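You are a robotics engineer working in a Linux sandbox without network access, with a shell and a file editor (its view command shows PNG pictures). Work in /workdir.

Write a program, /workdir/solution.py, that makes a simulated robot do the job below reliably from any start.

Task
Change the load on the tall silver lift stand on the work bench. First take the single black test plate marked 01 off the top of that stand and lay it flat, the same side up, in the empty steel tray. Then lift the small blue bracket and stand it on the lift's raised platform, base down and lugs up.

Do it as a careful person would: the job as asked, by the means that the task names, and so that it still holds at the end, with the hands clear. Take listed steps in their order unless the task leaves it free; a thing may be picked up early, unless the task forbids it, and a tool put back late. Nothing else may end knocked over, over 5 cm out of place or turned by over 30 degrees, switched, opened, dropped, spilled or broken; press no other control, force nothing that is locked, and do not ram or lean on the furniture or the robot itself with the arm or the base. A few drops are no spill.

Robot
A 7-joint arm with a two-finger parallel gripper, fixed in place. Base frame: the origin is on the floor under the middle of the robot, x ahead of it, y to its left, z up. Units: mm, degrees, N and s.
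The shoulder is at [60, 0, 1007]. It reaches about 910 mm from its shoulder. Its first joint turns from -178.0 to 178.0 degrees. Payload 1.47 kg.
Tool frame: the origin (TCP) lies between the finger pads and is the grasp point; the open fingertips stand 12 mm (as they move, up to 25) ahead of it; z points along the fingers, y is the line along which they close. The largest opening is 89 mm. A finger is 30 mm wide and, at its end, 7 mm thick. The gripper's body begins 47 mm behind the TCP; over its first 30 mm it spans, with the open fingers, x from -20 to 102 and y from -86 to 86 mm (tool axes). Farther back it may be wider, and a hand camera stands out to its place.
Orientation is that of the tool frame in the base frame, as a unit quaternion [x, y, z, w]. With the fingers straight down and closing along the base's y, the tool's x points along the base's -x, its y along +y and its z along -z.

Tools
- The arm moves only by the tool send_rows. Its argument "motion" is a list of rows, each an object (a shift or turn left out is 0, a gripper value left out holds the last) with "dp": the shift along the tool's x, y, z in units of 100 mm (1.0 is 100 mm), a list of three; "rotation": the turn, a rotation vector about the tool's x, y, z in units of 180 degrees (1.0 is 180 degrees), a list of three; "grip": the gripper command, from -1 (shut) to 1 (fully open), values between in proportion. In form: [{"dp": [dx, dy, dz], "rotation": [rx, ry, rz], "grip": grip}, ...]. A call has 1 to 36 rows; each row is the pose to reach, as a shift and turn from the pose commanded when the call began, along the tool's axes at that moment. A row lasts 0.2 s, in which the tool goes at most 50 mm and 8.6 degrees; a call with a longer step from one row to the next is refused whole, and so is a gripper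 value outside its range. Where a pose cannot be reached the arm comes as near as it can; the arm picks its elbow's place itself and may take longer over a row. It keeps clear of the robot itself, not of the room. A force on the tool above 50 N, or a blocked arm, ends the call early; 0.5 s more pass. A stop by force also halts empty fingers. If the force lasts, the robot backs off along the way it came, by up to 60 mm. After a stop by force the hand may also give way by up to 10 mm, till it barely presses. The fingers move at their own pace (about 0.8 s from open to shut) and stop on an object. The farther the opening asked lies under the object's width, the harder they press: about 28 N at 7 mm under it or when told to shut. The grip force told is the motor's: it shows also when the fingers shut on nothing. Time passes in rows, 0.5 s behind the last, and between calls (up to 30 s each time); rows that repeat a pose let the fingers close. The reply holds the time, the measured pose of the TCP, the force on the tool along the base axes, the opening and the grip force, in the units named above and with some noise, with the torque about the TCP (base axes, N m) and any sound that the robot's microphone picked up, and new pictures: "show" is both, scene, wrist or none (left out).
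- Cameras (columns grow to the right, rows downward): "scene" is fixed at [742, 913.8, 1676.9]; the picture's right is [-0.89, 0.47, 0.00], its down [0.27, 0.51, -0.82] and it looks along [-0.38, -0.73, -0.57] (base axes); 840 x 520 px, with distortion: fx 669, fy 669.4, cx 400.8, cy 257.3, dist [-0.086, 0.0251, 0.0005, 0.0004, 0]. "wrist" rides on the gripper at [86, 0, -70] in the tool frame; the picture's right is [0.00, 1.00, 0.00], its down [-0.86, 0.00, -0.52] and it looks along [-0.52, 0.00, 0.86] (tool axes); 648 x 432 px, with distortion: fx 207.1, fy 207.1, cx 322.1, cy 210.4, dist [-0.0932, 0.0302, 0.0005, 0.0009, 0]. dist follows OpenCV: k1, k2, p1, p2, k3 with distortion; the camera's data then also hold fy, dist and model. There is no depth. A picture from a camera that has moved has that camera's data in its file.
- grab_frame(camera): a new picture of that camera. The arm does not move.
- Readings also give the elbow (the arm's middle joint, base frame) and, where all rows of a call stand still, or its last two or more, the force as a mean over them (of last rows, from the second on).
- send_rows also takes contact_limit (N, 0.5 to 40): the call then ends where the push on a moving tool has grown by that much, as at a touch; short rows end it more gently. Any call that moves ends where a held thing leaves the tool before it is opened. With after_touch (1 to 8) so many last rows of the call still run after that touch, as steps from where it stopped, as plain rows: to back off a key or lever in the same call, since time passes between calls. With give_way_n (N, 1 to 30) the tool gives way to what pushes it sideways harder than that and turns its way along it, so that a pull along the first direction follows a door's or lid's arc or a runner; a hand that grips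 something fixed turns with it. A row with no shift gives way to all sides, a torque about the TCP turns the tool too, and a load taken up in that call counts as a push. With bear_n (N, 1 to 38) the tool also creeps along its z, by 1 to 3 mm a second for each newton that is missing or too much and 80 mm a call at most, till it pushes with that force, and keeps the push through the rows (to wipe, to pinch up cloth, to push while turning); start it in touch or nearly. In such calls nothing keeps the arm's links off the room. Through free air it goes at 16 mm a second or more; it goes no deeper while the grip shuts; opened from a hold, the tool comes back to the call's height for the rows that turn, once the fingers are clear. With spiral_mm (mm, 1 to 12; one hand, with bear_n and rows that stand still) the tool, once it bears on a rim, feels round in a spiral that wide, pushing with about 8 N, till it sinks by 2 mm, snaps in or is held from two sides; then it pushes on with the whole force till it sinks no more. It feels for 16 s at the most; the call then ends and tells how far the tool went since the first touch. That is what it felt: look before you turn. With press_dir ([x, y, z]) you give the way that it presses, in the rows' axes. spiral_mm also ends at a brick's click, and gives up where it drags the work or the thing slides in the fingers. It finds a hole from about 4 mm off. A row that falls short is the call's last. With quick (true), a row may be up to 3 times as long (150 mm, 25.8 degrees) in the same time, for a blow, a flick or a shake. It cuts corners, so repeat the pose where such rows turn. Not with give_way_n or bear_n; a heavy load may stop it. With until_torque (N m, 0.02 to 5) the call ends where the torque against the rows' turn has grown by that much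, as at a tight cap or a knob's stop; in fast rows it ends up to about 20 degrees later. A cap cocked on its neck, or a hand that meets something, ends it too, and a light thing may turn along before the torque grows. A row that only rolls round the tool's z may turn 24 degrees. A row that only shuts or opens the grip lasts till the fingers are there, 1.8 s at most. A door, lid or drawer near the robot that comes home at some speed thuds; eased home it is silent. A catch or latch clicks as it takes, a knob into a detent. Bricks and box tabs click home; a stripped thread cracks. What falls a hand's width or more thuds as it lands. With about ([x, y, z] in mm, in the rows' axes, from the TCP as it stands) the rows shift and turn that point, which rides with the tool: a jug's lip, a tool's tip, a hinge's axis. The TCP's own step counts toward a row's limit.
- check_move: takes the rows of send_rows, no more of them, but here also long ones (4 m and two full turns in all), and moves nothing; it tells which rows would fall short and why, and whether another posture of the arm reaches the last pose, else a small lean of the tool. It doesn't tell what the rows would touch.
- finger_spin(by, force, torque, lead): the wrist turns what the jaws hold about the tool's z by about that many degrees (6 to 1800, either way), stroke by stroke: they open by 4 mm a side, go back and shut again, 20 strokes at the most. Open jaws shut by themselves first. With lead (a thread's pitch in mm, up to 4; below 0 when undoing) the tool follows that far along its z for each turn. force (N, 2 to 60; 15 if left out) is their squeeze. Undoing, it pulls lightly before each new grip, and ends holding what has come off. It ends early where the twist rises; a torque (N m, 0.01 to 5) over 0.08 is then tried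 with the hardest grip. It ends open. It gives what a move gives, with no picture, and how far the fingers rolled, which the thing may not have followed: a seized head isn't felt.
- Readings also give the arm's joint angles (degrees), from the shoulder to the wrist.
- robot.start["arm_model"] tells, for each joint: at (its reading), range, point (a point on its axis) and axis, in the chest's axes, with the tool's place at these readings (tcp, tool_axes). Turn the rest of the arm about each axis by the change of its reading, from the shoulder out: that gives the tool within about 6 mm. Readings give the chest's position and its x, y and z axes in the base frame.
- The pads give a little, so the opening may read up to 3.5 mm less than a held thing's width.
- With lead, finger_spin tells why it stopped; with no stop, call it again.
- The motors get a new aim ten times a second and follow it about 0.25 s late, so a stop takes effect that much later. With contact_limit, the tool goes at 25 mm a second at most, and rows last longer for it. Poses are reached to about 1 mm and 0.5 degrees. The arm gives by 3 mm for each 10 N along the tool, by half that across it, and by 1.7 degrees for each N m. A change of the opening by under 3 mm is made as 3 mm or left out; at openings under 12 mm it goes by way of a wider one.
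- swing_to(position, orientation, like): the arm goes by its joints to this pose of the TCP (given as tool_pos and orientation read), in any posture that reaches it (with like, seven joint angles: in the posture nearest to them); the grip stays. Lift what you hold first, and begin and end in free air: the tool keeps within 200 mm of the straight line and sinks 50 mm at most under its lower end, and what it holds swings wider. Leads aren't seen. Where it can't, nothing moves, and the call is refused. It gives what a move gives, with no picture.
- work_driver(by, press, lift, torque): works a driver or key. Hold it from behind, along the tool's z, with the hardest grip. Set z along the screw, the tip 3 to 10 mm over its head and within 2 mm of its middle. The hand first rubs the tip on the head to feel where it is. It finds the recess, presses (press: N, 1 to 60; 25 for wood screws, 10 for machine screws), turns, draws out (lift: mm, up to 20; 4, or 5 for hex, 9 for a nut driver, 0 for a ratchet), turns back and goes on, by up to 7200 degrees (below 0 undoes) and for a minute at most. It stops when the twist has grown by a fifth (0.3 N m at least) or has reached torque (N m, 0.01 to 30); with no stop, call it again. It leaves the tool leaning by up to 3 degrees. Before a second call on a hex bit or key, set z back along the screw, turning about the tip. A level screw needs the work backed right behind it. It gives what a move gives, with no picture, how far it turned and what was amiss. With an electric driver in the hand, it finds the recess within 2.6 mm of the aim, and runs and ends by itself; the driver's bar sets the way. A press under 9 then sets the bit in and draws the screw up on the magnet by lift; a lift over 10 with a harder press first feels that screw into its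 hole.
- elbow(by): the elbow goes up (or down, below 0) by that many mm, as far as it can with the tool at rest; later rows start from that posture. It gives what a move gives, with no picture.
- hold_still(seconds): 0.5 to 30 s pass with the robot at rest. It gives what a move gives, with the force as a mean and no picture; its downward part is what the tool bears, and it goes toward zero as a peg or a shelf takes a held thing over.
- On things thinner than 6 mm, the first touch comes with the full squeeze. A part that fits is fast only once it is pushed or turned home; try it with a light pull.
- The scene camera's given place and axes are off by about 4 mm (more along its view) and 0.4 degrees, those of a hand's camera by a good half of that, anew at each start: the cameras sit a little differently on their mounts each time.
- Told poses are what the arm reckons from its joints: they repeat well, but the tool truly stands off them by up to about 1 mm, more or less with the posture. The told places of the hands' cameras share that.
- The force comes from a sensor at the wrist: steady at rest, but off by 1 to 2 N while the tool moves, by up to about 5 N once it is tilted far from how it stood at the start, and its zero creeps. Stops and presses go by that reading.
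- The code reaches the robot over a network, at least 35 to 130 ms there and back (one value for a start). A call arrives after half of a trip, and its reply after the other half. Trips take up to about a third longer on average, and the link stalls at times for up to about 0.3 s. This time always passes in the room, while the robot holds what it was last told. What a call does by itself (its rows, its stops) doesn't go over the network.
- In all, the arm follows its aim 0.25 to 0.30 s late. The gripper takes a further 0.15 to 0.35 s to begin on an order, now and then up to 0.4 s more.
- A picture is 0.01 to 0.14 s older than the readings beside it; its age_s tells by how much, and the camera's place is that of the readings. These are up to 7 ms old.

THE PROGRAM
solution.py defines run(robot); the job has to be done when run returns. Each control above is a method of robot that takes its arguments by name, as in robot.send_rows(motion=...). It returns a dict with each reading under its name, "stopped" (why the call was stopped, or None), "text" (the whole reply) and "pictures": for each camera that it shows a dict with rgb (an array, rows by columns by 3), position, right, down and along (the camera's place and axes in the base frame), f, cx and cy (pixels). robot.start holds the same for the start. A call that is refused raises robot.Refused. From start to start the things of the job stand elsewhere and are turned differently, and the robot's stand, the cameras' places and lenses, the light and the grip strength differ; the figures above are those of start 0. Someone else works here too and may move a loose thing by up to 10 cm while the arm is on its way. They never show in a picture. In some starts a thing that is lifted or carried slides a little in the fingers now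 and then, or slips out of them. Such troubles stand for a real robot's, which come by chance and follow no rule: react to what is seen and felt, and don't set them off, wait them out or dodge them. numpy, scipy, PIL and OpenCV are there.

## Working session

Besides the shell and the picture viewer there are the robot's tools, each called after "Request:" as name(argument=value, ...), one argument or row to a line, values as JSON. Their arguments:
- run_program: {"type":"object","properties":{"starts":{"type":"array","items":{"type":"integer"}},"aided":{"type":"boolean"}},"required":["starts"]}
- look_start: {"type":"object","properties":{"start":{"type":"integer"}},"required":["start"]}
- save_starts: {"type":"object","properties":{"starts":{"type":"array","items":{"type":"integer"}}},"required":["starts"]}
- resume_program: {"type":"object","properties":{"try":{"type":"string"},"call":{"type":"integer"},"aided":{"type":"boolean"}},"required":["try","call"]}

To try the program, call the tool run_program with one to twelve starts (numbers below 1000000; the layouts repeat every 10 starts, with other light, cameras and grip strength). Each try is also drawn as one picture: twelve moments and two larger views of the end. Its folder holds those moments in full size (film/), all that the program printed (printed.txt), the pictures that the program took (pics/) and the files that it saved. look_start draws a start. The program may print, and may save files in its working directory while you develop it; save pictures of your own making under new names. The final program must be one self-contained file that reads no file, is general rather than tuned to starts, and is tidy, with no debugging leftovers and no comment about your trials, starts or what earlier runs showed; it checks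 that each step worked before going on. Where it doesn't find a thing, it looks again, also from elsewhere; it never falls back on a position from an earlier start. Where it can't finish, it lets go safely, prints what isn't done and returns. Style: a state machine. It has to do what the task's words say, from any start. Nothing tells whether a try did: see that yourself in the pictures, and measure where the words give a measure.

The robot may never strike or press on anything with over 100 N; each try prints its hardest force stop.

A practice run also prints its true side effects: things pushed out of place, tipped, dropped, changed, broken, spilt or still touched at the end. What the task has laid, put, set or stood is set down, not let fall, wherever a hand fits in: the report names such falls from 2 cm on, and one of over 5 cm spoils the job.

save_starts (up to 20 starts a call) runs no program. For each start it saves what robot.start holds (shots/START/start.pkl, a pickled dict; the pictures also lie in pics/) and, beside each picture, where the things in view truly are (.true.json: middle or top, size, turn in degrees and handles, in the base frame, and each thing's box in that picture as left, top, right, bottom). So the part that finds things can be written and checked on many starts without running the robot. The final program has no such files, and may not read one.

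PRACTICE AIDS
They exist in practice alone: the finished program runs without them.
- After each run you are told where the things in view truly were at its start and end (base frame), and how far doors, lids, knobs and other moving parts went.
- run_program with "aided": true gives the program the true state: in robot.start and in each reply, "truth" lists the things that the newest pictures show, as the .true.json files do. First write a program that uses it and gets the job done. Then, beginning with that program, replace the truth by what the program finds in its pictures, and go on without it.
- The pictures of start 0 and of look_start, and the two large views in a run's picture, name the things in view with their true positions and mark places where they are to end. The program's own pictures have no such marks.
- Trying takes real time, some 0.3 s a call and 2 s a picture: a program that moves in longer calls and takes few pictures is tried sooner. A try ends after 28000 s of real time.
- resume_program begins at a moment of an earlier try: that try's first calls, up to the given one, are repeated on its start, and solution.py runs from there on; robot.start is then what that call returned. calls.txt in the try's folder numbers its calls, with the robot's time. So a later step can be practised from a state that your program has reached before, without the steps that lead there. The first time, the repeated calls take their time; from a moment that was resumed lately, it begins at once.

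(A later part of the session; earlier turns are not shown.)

View /tmp/e.png

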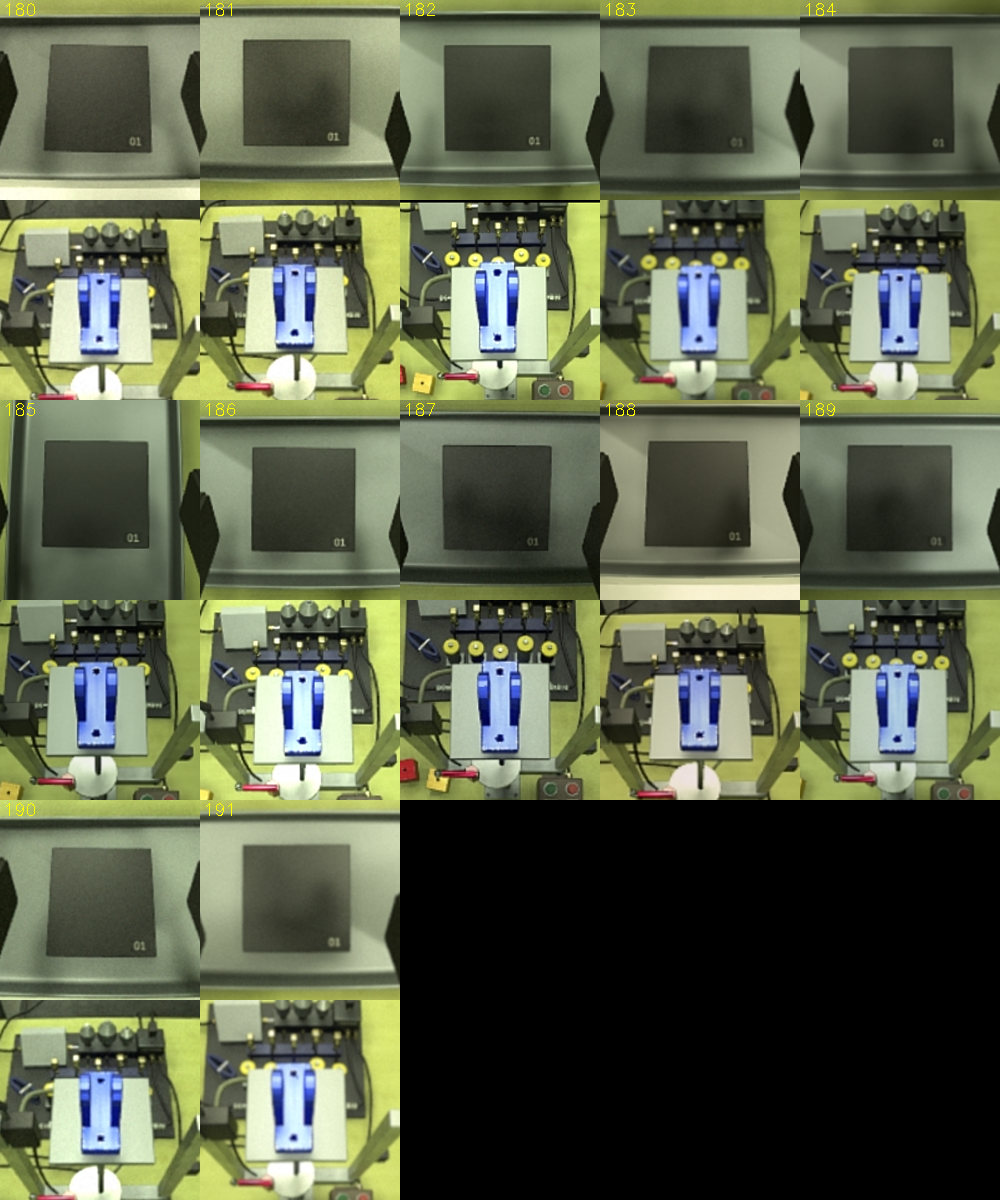

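Request:
run_program(
  starts=[192,193,194,195,196,197,198,199,280,281,282,283],
)

```text
start 192: the program ran to its end; ended at 135 s after 86 calls; force stops 0; side effects: none; picture: runs/063_start192/film.png
truly, at the start (base frame, mm): black test plate middle [526.0, 443.0, 1216.0], turned -43.0 degrees; parts tray top [327.0, 314.0, 903.0], turned 141.0 degrees; small blue bracket middle [407.0, 91.0, 919.0], turned 141.0 degrees; lift platen top top [526.0, 443.0, 1213.0], turned -45.0 degrees; lift platen middle [526.0, 443.0, 1181.0], slid to 100.0 (shut 0.0, open 100.0)
truly, at the end (base frame, mm): black test plate middle [325.0, 314.0, 906.0], turned -39.0 degrees; parts tray top [327.0, 314.0, 903.0], turned 141.0 degrees; small blue bracket middle [527.0, 445.0, 1232.0], turned -134.0 degrees; lift platen top top [526.0, 443.0, 1213.0], turned -45.0 degrees; lift platen middle [526.0, 443.0, 1181.0], slid to 99.8 (shut 0.0, open 100.0)
truly, parts that move: lift platen slides from 0 (shut) to 100 (open) mm: 100 at the start, 99.8 to 100 on the way, 99.8 at the end; air start button slides from 0 (shut) to 3 (open) mm: -0 at the start, -0 to -0 on the way, -0 at the end; air vent button slides from 0 (shut) to 3 (open) mm: -0 at the start, -0 to -0 on the way, -0 at the end; lift lever turns from -25 (shut) to 25 (open) degrees: 25 at the start, 25 to 25 on the way, 25 at the end
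PICK: the blue bracket is not where it was

start 193: the program ran to its end; ended at 113 s after 70 calls; force stops 0; side effects: none; picture: runs/063_start193/film.png
truly, at the start (base frame, mm): black test plate middle [491.0, 478.0, 1216.0], turned -43.0 degrees; parts tray top [254.0, 459.0, 903.0], turned 58.0 degrees; small blue bracket middle [394.0, 180.0, 919.0], turned 42.0 degrees; lift platen top top [491.0, 478.0, 1213.0], turned -45.0 degrees; lift platen middle [491.0, 478.0, 1181.0], slid to 100.0 (shut 0.0, open 100.0)
truly, at the end (base frame, mm): black test plate middle [253.0, 458.0, 906.0], turned -32.0 degrees; parts tray top [254.0, 459.0, 903.0], turned 58.0 degrees; small blue bracket middle [491.0, 479.0, 1232.0], turned 45.0 degrees; lift platen top top [491.0, 478.0, 1213.0], turned -45.0 degrees; lift platen middle [491.0, 478.0, 1181.0], slid to 99.7 (shut 0.0, open 100.0)
truly, parts that move: lift platen slides from 0 (shut) to 100 (open) mm: 100 at the start, 99.7 to 100 on the way, 99.7 at the end; air start button slides from 0 (shut) to 3 (open) mm: -0 at the start, -0 to -0 on the way, -0 at the end; air vent button slides from 0 (shut) to 3 (open) mm: -0 at the start, -0 to -0 on the way, -0 at the end; lift lever turns from -25 (shut) to 25 (open) degrees: 25 at the start, 25 to 25 on the way, 25 at the end; pusher slides from 0 (shut) to 112 (open) mm: 0 at the start, 0 to 0 on the way, 0 at the end

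start 194: the program ran to its end; ended at 134 s after 84 calls; force stops 0; side effects: none; picture: runs/063_start194/film.png
truly, at the start (base frame, mm): black test plate middle [561.0, 478.0, 1216.0], turned -43.0 degrees; parts tray top [406.0, 450.0, 903.0], turned 123.0 degrees; small blue bracket middle [573.0, -15.0, 919.0], turned 7.0 degrees; lift platen top top [561.0, 478.0, 1213.0], turned -45.0 degrees
truly, at the end (base frame, mm): black test plate middle [406.0, 449.0, 906.0], turned -57.0 degrees; parts tray top [406.0, 450.0, 903.0], turned 123.0 degrees; small blue bracket middle [561.0, 480.0, 1232.0], turned 45.0 degrees; lift platen top top [561.0, 478.0, 1213.0], turned -45.0 degrees; lift platen middle [561.0, 478.0, 1181.0], slid to 99.7 (shut 0.0, open 100.0)
truly, parts that move: lift platen slides from 0 (shut) to 100 (open) mm: 100 at the start, 99.7 to 100 on the way, 99.7 at the end; air start button slides from 0 (shut) to 3 (open) mm: -0 at the start, -0 to -0 on the way, -0 at the end; air vent button slides from 0 (shut) to 3 (open) mm: -0 at the start, -0 to -0 on the way, -0 at the end; lift lever turns from -25 (shut) to 25 (open) degrees: 25 at the start, 25 to 25 on the way, 25 at the end
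PICK: the blue bracket is not where it was

start 195: the program ran to its end; ended at 143 s after 91 calls; force stops 0; side effects: none; picture: runs/063_start195/film.png
truly, at the start (base frame, mm): black test plate middle [561.0, 478.0, 1216.0], turned -43.0 degrees; parts tray top [330.0, 381.0, 903.0], turned -133.0 degrees; small blue bracket middle [532.0, 77.0, 919.0], turned -17.0 degrees; lift platen top top [561.0, 478.0, 1213.0], turned -45.0 degrees
truly, at the end (base frame, mm): black test plate middle [333.0, 380.0, 906.0], turned 47.0 degrees; parts tray top [330.0, 381.0, 903.0], turned -133.0 degrees; small blue bracket middle [562.0, 479.0, 1232.0], turned 45.0 degrees; lift platen top top [561.0, 478.0, 1213.0], turned -45.0 degrees; lift platen middle [561.0, 478.0, 1181.0], slid to 99.8 (shut 0.0, open 100.0)
truly, parts that move: lift platen slides from 0 (shut) to 100 (open) mm: 100 at the start, 99.7 to 100 on the way, 99.8 at the end; air start button slides from 0 (shut) to 3 (open) mm: -0 at the start, -0 to -0 on the way, -0 at the end; air vent button slides from 0 (shut) to 3 (open) mm: -0 at the start, -0 to -0 on the way, -0 at the end; lift lever turns from -25 (shut) to 25 (open) degrees: 25 at the start, 25 to 25 on the way, 25 at the end
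PICK: the test plate left the fingers

start 196: the program ran to its end; ended at 226 s after 162 calls; force stops 0; side effects: none; picture: runs/063_start196/film.png
truly, at the start (base frame, mm): black test plate middle [526.0, 443.0, 1216.0], turned -43.0 degrees; parts tray top [175.0, 377.0, 903.0], turned 137.0 degrees; small blue bracket middle [245.0, 234.0, 919.0], turned -140.0 degrees; lift platen top top [526.0, 443.0, 1213.0], turned -45.0 degrees; lift platen middle [526.0, 443.0, 1181.0], slid to 100.0 (shut 0.0, open 100.0)
truly, at the end (base frame, mm): black test plate middle [175.0, 377.0, 906.0], turned 47.0 degrees; parts tray top [175.0, 377.0, 903.0], turned 137.0 degrees; small blue bracket middle [526.0, 445.0, 1232.0], turned 45.0 degrees; lift platen top top [526.0, 443.0, 1213.0], turned -45.0 degrees; lift platen middle [526.0, 443.0, 1181.0], slid to 99.8 (shut 0.0, open 100.0)
truly, parts that move: lift platen slides from 0 (shut) to 100 (open) mm: 100 at the start, 99.8 to 100 on the way, 99.8 at the end; air start button slides from 0 (shut) to 3 (open) mm: -0 at the start, -0 to -0 on the way, -0 at the end; air vent button slides from 0 (shut) to 3 (open) mm: -0 at the start, -0 to -0 on the way, -0 at the end; lift lever turns from -25 (shut) to 25 (open) degrees: 25 at the start, 25 to 25 on the way, 25 at the end; pusher slides from 0 (shut) to 112 (open) mm: 0 at the start, 0 to 0 on the way, 0 at the end
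CARRY: the blue bracket left the fingers
INSPECT: the blue bracket is not there
INSPECT: the blue bracket is not there
CARRY: the blue bracket left the fingers

start 197: the program ran to its end; ended at 118 s after 67 calls; force stops 0; side effects: none; picture: runs/063_start197/film.png
truly, at the start (base frame, mm): black test plate middle [491.0, 478.0, 1216.0], turned -43.0 degrees; parts tray top [290.0, 266.0, 903.0], turned 53.0 degrees; small blue bracket middle [472.0, -52.0, 919.0], turned -61.0 degrees; lift platen top top [491.0, 478.0, 1213.0], turned -45.0 degrees; lift platen middle [491.0, 478.0, 1181.0], slid to 100.0 (shut 0.0, open 100.0); steel parts tray middle [290.0, 266.0, 911.0], turned 53.0 degrees
truly, at the end (base frame, mm): black test plate middle [290.0, 265.0, 906.0], turned 53.0 degrees; parts tray top [290.0, 266.0, 903.0], turned 53.0 degrees; small blue bracket middle [491.0, 480.0, 1232.0], turned 45.0 degrees; lift platen top top [491.0, 478.0, 1213.0], turned -45.0 degrees; lift platen middle [491.0, 478.0, 1181.0], slid to 99.8 (shut 0.0, open 100.0)
truly, parts that move: lift platen slides from 0 (shut) to 100 (open) mm: 100 at the start, 99.8 to 100 on the way, 99.8 at the end; air vent button slides from 0 (shut) to 3 (open) mm: -0 at the start, -0 to -0 on the way, -0 at the end; air start button slides from 0 (shut) to 3 (open) mm: -0 at the start, -0 to -0 on the way, -0 at the end; lift lever turns from -25 (shut) to 25 (open) degrees: 25 at the start, 25 to 25 on the way, 25 at the end

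start 198: the program ran to its end; ended at 123 s after 68 calls; force stops 0; side effects: none; picture: runs/063_start198/film.png
truly, at the start (base frame, mm): black test plate middle [597.0, 514.0, 1216.0], turned -43.0 degrees; parts tray top [204.0, 421.0, 903.0], turned 170.0 degrees; small blue bracket middle [321.0, 270.0, 919.0], turned -34.0 degrees; lift platen top top [597.0, 514.0, 1213.0], turned -45.0 degrees
truly, at the end (base frame, mm): black test plate middle [204.0, 420.0, 906.0], turned -10.0 degrees; parts tray top [204.0, 421.0, 903.0], turned 170.0 degrees; small blue bracket middle [598.0, 514.0, 1232.0], turned -135.0 degrees; lift platen top top [597.0, 514.0, 1213.0], turned -45.0 degrees; lift platen middle [597.0, 514.0, 1181.0], slid to 99.9 (shut 0.0, open 100.0)
truly, parts that move: lift platen slides from 0 (shut) to 100 (open) mm: 100 at the start, 99.9 to 100 on the way, 99.9 at the end; air start button slides from 0 (shut) to 3 (open) mm: -0 at the start, -0 to -0 on the way, -0 at the end; air vent button slides from 0 (shut) to 3 (open) mm: -0 at the start, -0 to -0 on the way, -0 at the end; lift lever turns from -25 (shut) to 25 (open) degrees: 25 at the start, 25 to 25 on the way, 25 at the end; pusher slides from 0 (shut) to 112 (open) mm: 0 at the start, 0 to 0 on the way, 0 at the end

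start 199: the program ran to its end; ended at 147 s after 88 calls; force stops 0; side effects: none; picture: runs/063_start199/film.png
truly, at the start (base frame, mm): black test plate middle [561.0, 408.0, 1216.0], turned -43.0 degrees; parts tray top [312.0, 359.0, 903.0], turned -125.0 degrees; small blue bracket middle [354.0, 35.0, 919.0], turned -57.0 degrees; lift platen top top [561.0, 408.0, 1213.0], turned -45.0 degrees; lift platen middle [561.0, 408.0, 1181.0], slid to 100.0 (shut 0.0, open 100.0)
truly, at the end (base frame, mm): black test plate middle [313.0, 359.0, 906.0], turned 55.0 degrees; parts tray top [312.0, 359.0, 903.0], turned -125.0 degrees; small blue bracket middle [562.0, 409.0, 1232.0], turned 45.0 degrees; lift platen top top [561.0, 408.0, 1213.0], turned -45.0 degrees; lift platen middle [561.0, 408.0, 1181.0], slid to 99.7 (shut 0.0, open 100.0)
truly, parts that move: lift platen slides from 0 (shut) to 100 (open) mm: 100 at the start, 99.7 to 100 on the way, 99.7 at the end; air start button slides from 0 (shut) to 3 (open) mm: -0 at the start, -0 to -0 on the way, -0 at the end; air vent button slides from 0 (shut) to 3 (open) mm: -0 at the start, -0 to -0 on the way, -0 at the end; lift lever turns from -25 (shut) to 25 (open) degrees: 25 at the start, 25 to 25 on the way, 25 at the end; pusher slides from 0 (shut) to 112 (open) mm: 0 at the start, 0 to 0 on the way, 0 at the end
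PICK: the blue bracket is not where it was

start 280: the program ran to its end; ended at 286 s after 187 calls; force stops 0; side effects: none; picture: runs/063_start280/film.png
truly, at the start (base frame, mm): black test plate middle [597.0, 514.0, 1216.0], turned -43.0 degrees; parts tray top [333.0, 363.0, 903.0], turned -64.0 degrees; small blue bracket middle [533.0, 88.0, 919.0], turned 169.0 degrees; lift platen top top [597.0, 514.0, 1213.0], turned -45.0 degrees
truly, at the end (base frame, mm): black test plate middle [333.0, 363.0, 906.0], turned 116.0 degrees; parts tray top [333.0, 363.0, 903.0], turned -64.0 degrees; small blue bracket middle [597.0, 515.0, 1232.0], turned -135.0 degrees; lift platen top top [597.0, 514.0, 1213.0], turned -45.0 degrees; lift platen middle [597.0, 514.0, 1181.0], slid to 99.8 (shut 0.0, open 100.0)
truly, parts that move: lift platen slides from 0 (shut) to 100 (open) mm: 100 at the start, 99.8 to 100 on the way, 99.8 at the end; air start button slides from 0 (shut) to 3 (open) mm: -0 at the start, -0 to -0 on the way, -0 at the end; air vent button slides from 0 (shut) to 3 (open) mm: -0 at the start, -0 to -0 on the way, -0 at the end; lift lever turns from -25 (shut) to 25 (open) degrees: 25 at the start, 25 to 25 on the way, 25 at the end; stacker lever turns from -25 (shut) to 25 (open) degrees: -25 at the start, -25 to -25 on the way, -25 at the end; pusher slides from 0 (shut) to 112 (open) mm: 0 at the start, 0 to 0 on the way, 0 at the end; clamp jaw slides from 0 (shut) to 58 (open) mm: 0 at the start, 0 to 0 on the way, 0 at the end
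PICK: the test plate left the fingers
PICK: the test plate left the fingers
PICK: the fingers did not close on the test plate

start 281: the program ran to its end; ended at 162 s after 120 calls; force stops 0; side effects: none; picture: runs/063_start281/film.png
truly, at the start (base frame, mm): black test plate middle [561.0, 408.0, 1216.0], turned -43.0 degrees; parts tray top [214.0, 302.0, 903.0], turned 30.0 degrees; small blue bracket middle [332.0, 133.0, 919.0], turned 26.0 degrees; lift platen top top [561.0, 408.0, 1213.0], turned -45.0 degrees
truly, at the end (base frame, mm): black test plate middle [214.0, 303.0, 906.0], turned 30.0 degrees; parts tray top [214.0, 302.0, 903.0], turned 30.0 degrees; small blue bracket middle [562.0, 409.0, 1232.0], turned 45.0 degrees; lift platen top top [561.0, 408.0, 1213.0], turned -45.0 degrees; lift platen middle [561.0, 408.0, 1181.0], slid to 99.7 (shut 0.0, open 100.0)
truly, parts that move: lift platen slides from 0 (shut) to 100 (open) mm: 100 at the start, 99.7 to 100 on the way, 99.7 at the end; air start button slides from 0 (shut) to 3 (open) mm: -0 at the start, -0 to -0 on the way, -0 at the end; air vent button slides from 0 (shut) to 3 (open) mm: -0 at the start, -0 to -0 on the way, -0 at the end; lift lever turns from -25 (shut) to 25 (open) degrees: 25 at the start, 25 to 25 on the way, 25 at the end
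PICK: the blue bracket is not where it was

start 282: the program ran to its end; ended at 116 s after 69 calls; force stops 0; side effects: none; picture: runs/063_start282/film.png
truly, at the start (base frame, mm): black test plate middle [526.0, 443.0, 1216.0], turned -43.0 degrees; parts tray top [327.0, 314.0, 903.0], turned 141.0 degrees; small blue bracket middle [407.0, 91.0, 919.0], turned 141.0 degrees; lift platen top top [526.0, 443.0, 1213.0], turned -45.0 degrees; lift platen middle [526.0, 443.0, 1181.0], slid to 100.0 (shut 0.0, open 100.0)
truly, at the end (base frame, mm): black test plate middle [326.0, 313.0, 906.0], turned -38.0 degrees; parts tray top [327.0, 314.0, 903.0], turned 141.0 degrees; small blue bracket middle [526.0, 445.0, 1232.0], turned -135.0 degrees; lift platen top top [526.0, 443.0, 1213.0], turned -45.0 degrees; lift platen middle [526.0, 443.0, 1181.0], slid to 99.7 (shut 0.0, open 100.0)
truly, parts that move: lift platen slides from 0 (shut) to 100 (open) mm: 100 at the start, 99.7 to 100 on the way, 99.7 at the end; air start button slides from 0 (shut) to 3 (open) mm: -0 at the start, -0 to -0 on the way, -0 at the end; air vent button slides from 0 (shut) to 3 (open) mm: -0 at the start, -0 to -0 on the way, -0 at the end; lift lever turns from -25 (shut) to 25 (open) degrees: 25 at the start, 25 to 25 on the way, 25 at the end

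start 283: the program ran to its end; ended at 112 s after 71 calls; force stops 0; side effects: none; picture: runs/063_start283/film.png
truly, at the start (base frame, mm): black test plate middle [491.0, 478.0, 1216.0], turned -43.0 degrees; parts tray top [254.0, 459.0, 903.0], turned 58.0 degrees; small blue bracket middle [394.0, 180.0, 919.0], turned 42.0 degrees; lift platen top top [491.0, 478.0, 1213.0], turned -45.0 degrees; lift platen middle [491.0, 478.0, 1181.0], slid to 100.0 (shut 0.0, open 100.0)
truly, at the end (base frame, mm): black test plate middle [254.0, 459.0, 906.0], turned -32.0 degrees; parts tray top [254.0, 459.0, 903.0], turned 58.0 degrees; small blue bracket middle [491.0, 479.0, 1232.0], turned 45.0 degrees; lift platen top top [491.0, 478.0, 1213.0], turned -45.0 degrees; lift platen middle [491.0, 478.0, 1181.0], slid to 99.7 (shut 0.0, open 100.0)
truly, parts that move: lift platen slides from 0 (shut) to 100 (open) mm: 100 at the start, 99.7 to 100 on the way, 99.7 at the end; air start button slides from 0 (shut) to 3 (open) mm: -0 at the start, -0 to -0 on the way, -0 at the end; air vent button slides from 0 (shut) to 3 (open) mm: -0 at the start, -0 to -0 on the way, -0 at the end; lift lever turns from -25 (shut) to 25 (open) degrees: 25 at the start, 25 to 25 on the way, 25 at the end; pusher slides from 0 (shut) to 112 (open) mm: 0 at the start, 0 to 0 on the way, 0 at the end
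```

```bash
cd /workdir; python3 dev/endcheck.py 063 /tmp/e.png '{"192":[[325,314,908],[527,445,1232]],"193":[[253,458,908],[491,479,1232]],"194":[[406,449,908],[561,480,1232]],"195":[[333,380,908],[562,479,1232]],"196":[[175,377,908],[526,445,1232]],"197":[[290,265,908],[491,480,1232]],"198":[[204,420,908],[598,514,1232]],"199":[[313,359,908],[562,409,1232]],"280":[[333,363,908],[597,515,1232]],"281":[[214,303,908],[562,409,1232]],"282":[[326,313,908],[526,445,1232]],"283":[[254,459,908],[491,479,1232]]}'; cmp solution.py dev/final_v6.py && cmp solution.py runs/063_start283/solution.py && echo same; for d in runs/062_* runs/063_*; do echo "$(basename $d) slips=$(grep -c 'left the fingers' $d/printed.txt) moved=$(grep -c 'not where it was' $d/printed.txt) noclose=$(grep -c 'did not close' $d/printed.txt) met=$(grep -c 'met something' $d/printed.txt) notdone=$(grep -c 'Not done' $d/printed.txt)"; done
```

```text
same
062_start180 slips=0 moved=0 noclose=0 met=0 notdone=0
062_start181 slips=0 moved=0 noclose=0 met=0 notdone=0
062_start182 slips=0 moved=0 noclose=1 met=0 notdone=0
062_start183 slips=2 moved=0 noclose=0 met=0 notdone=0
062_start184 slips=0 moved=0 noclose=0 met=0 notdone=0
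062_start185 slips=1 moved=0 noclose=0 met=0 notdone=0
062_start186 slips=7 moved=1 noclose=0 met=1 notdone=0
062_start187 slips=1 moved=0 noclose=0 met=0 notdone=0
062_start188 slips=0 moved=0 noclose=0 met=0 notdone=0
062_start189 slips=1 moved=0 noclose=0 met=0 notdone=0
062_start190 slips=0 moved=0 noclose=0 met=0 notdone=0
062_start191 slips=0 moved=0 noclose=0 met=0 notdone=0
063_start192 slips=0 moved=1 noclose=0 met=0 notdone=0
063_start193 slips=0 moved=0 noclose=0 met=0 notdone=0
063_start194 slips=0 moved=1 noclose=0 met=0 notdone=0
063_start195 slips=1 moved=0 noclose=0 met=0 notdone=0
063_start196 slips=2 moved=0 noclose=0 met=0 notdone=0
063_start197 slips=0 moved=0 noclose=0 met=0 notdone=0
063_start198 slips=0 moved=0 noclose=0 met=0 notdone=0
063_start199 slips=0 moved=1 noclose=0 met=0 notdone=0
063_start280 slips=2 moved=0 noclose=1 met=0 notdone=0
063_start281 slips=0 moved=1 noclose=0 met=0 notdone=0
063_start282 slips=0 moved=0 noclose=0 met=0 notdone=0
063_start283 slips=0 moved=0 noclose=0 met=0 notdone=0
```

View /tmp/e.png

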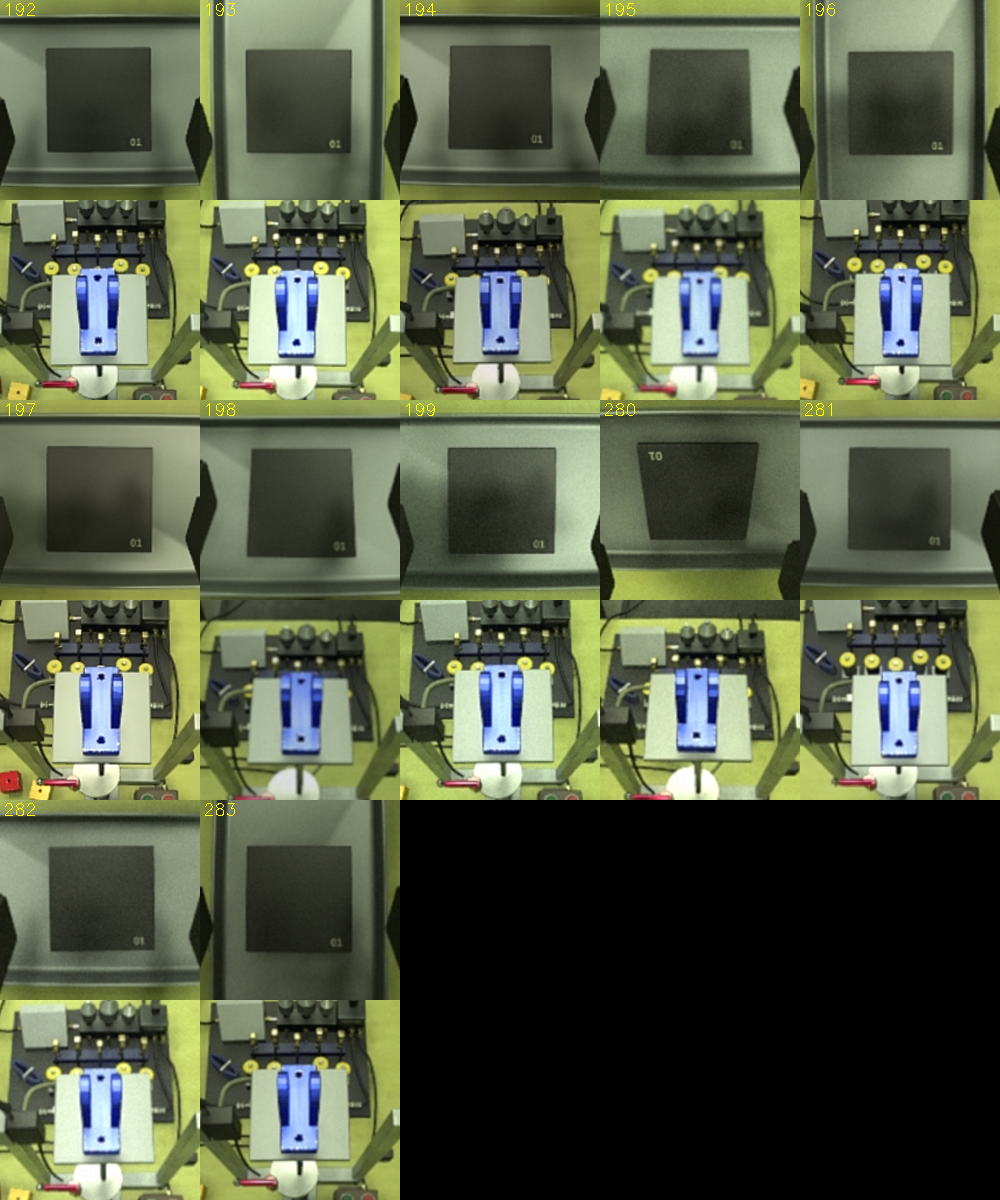

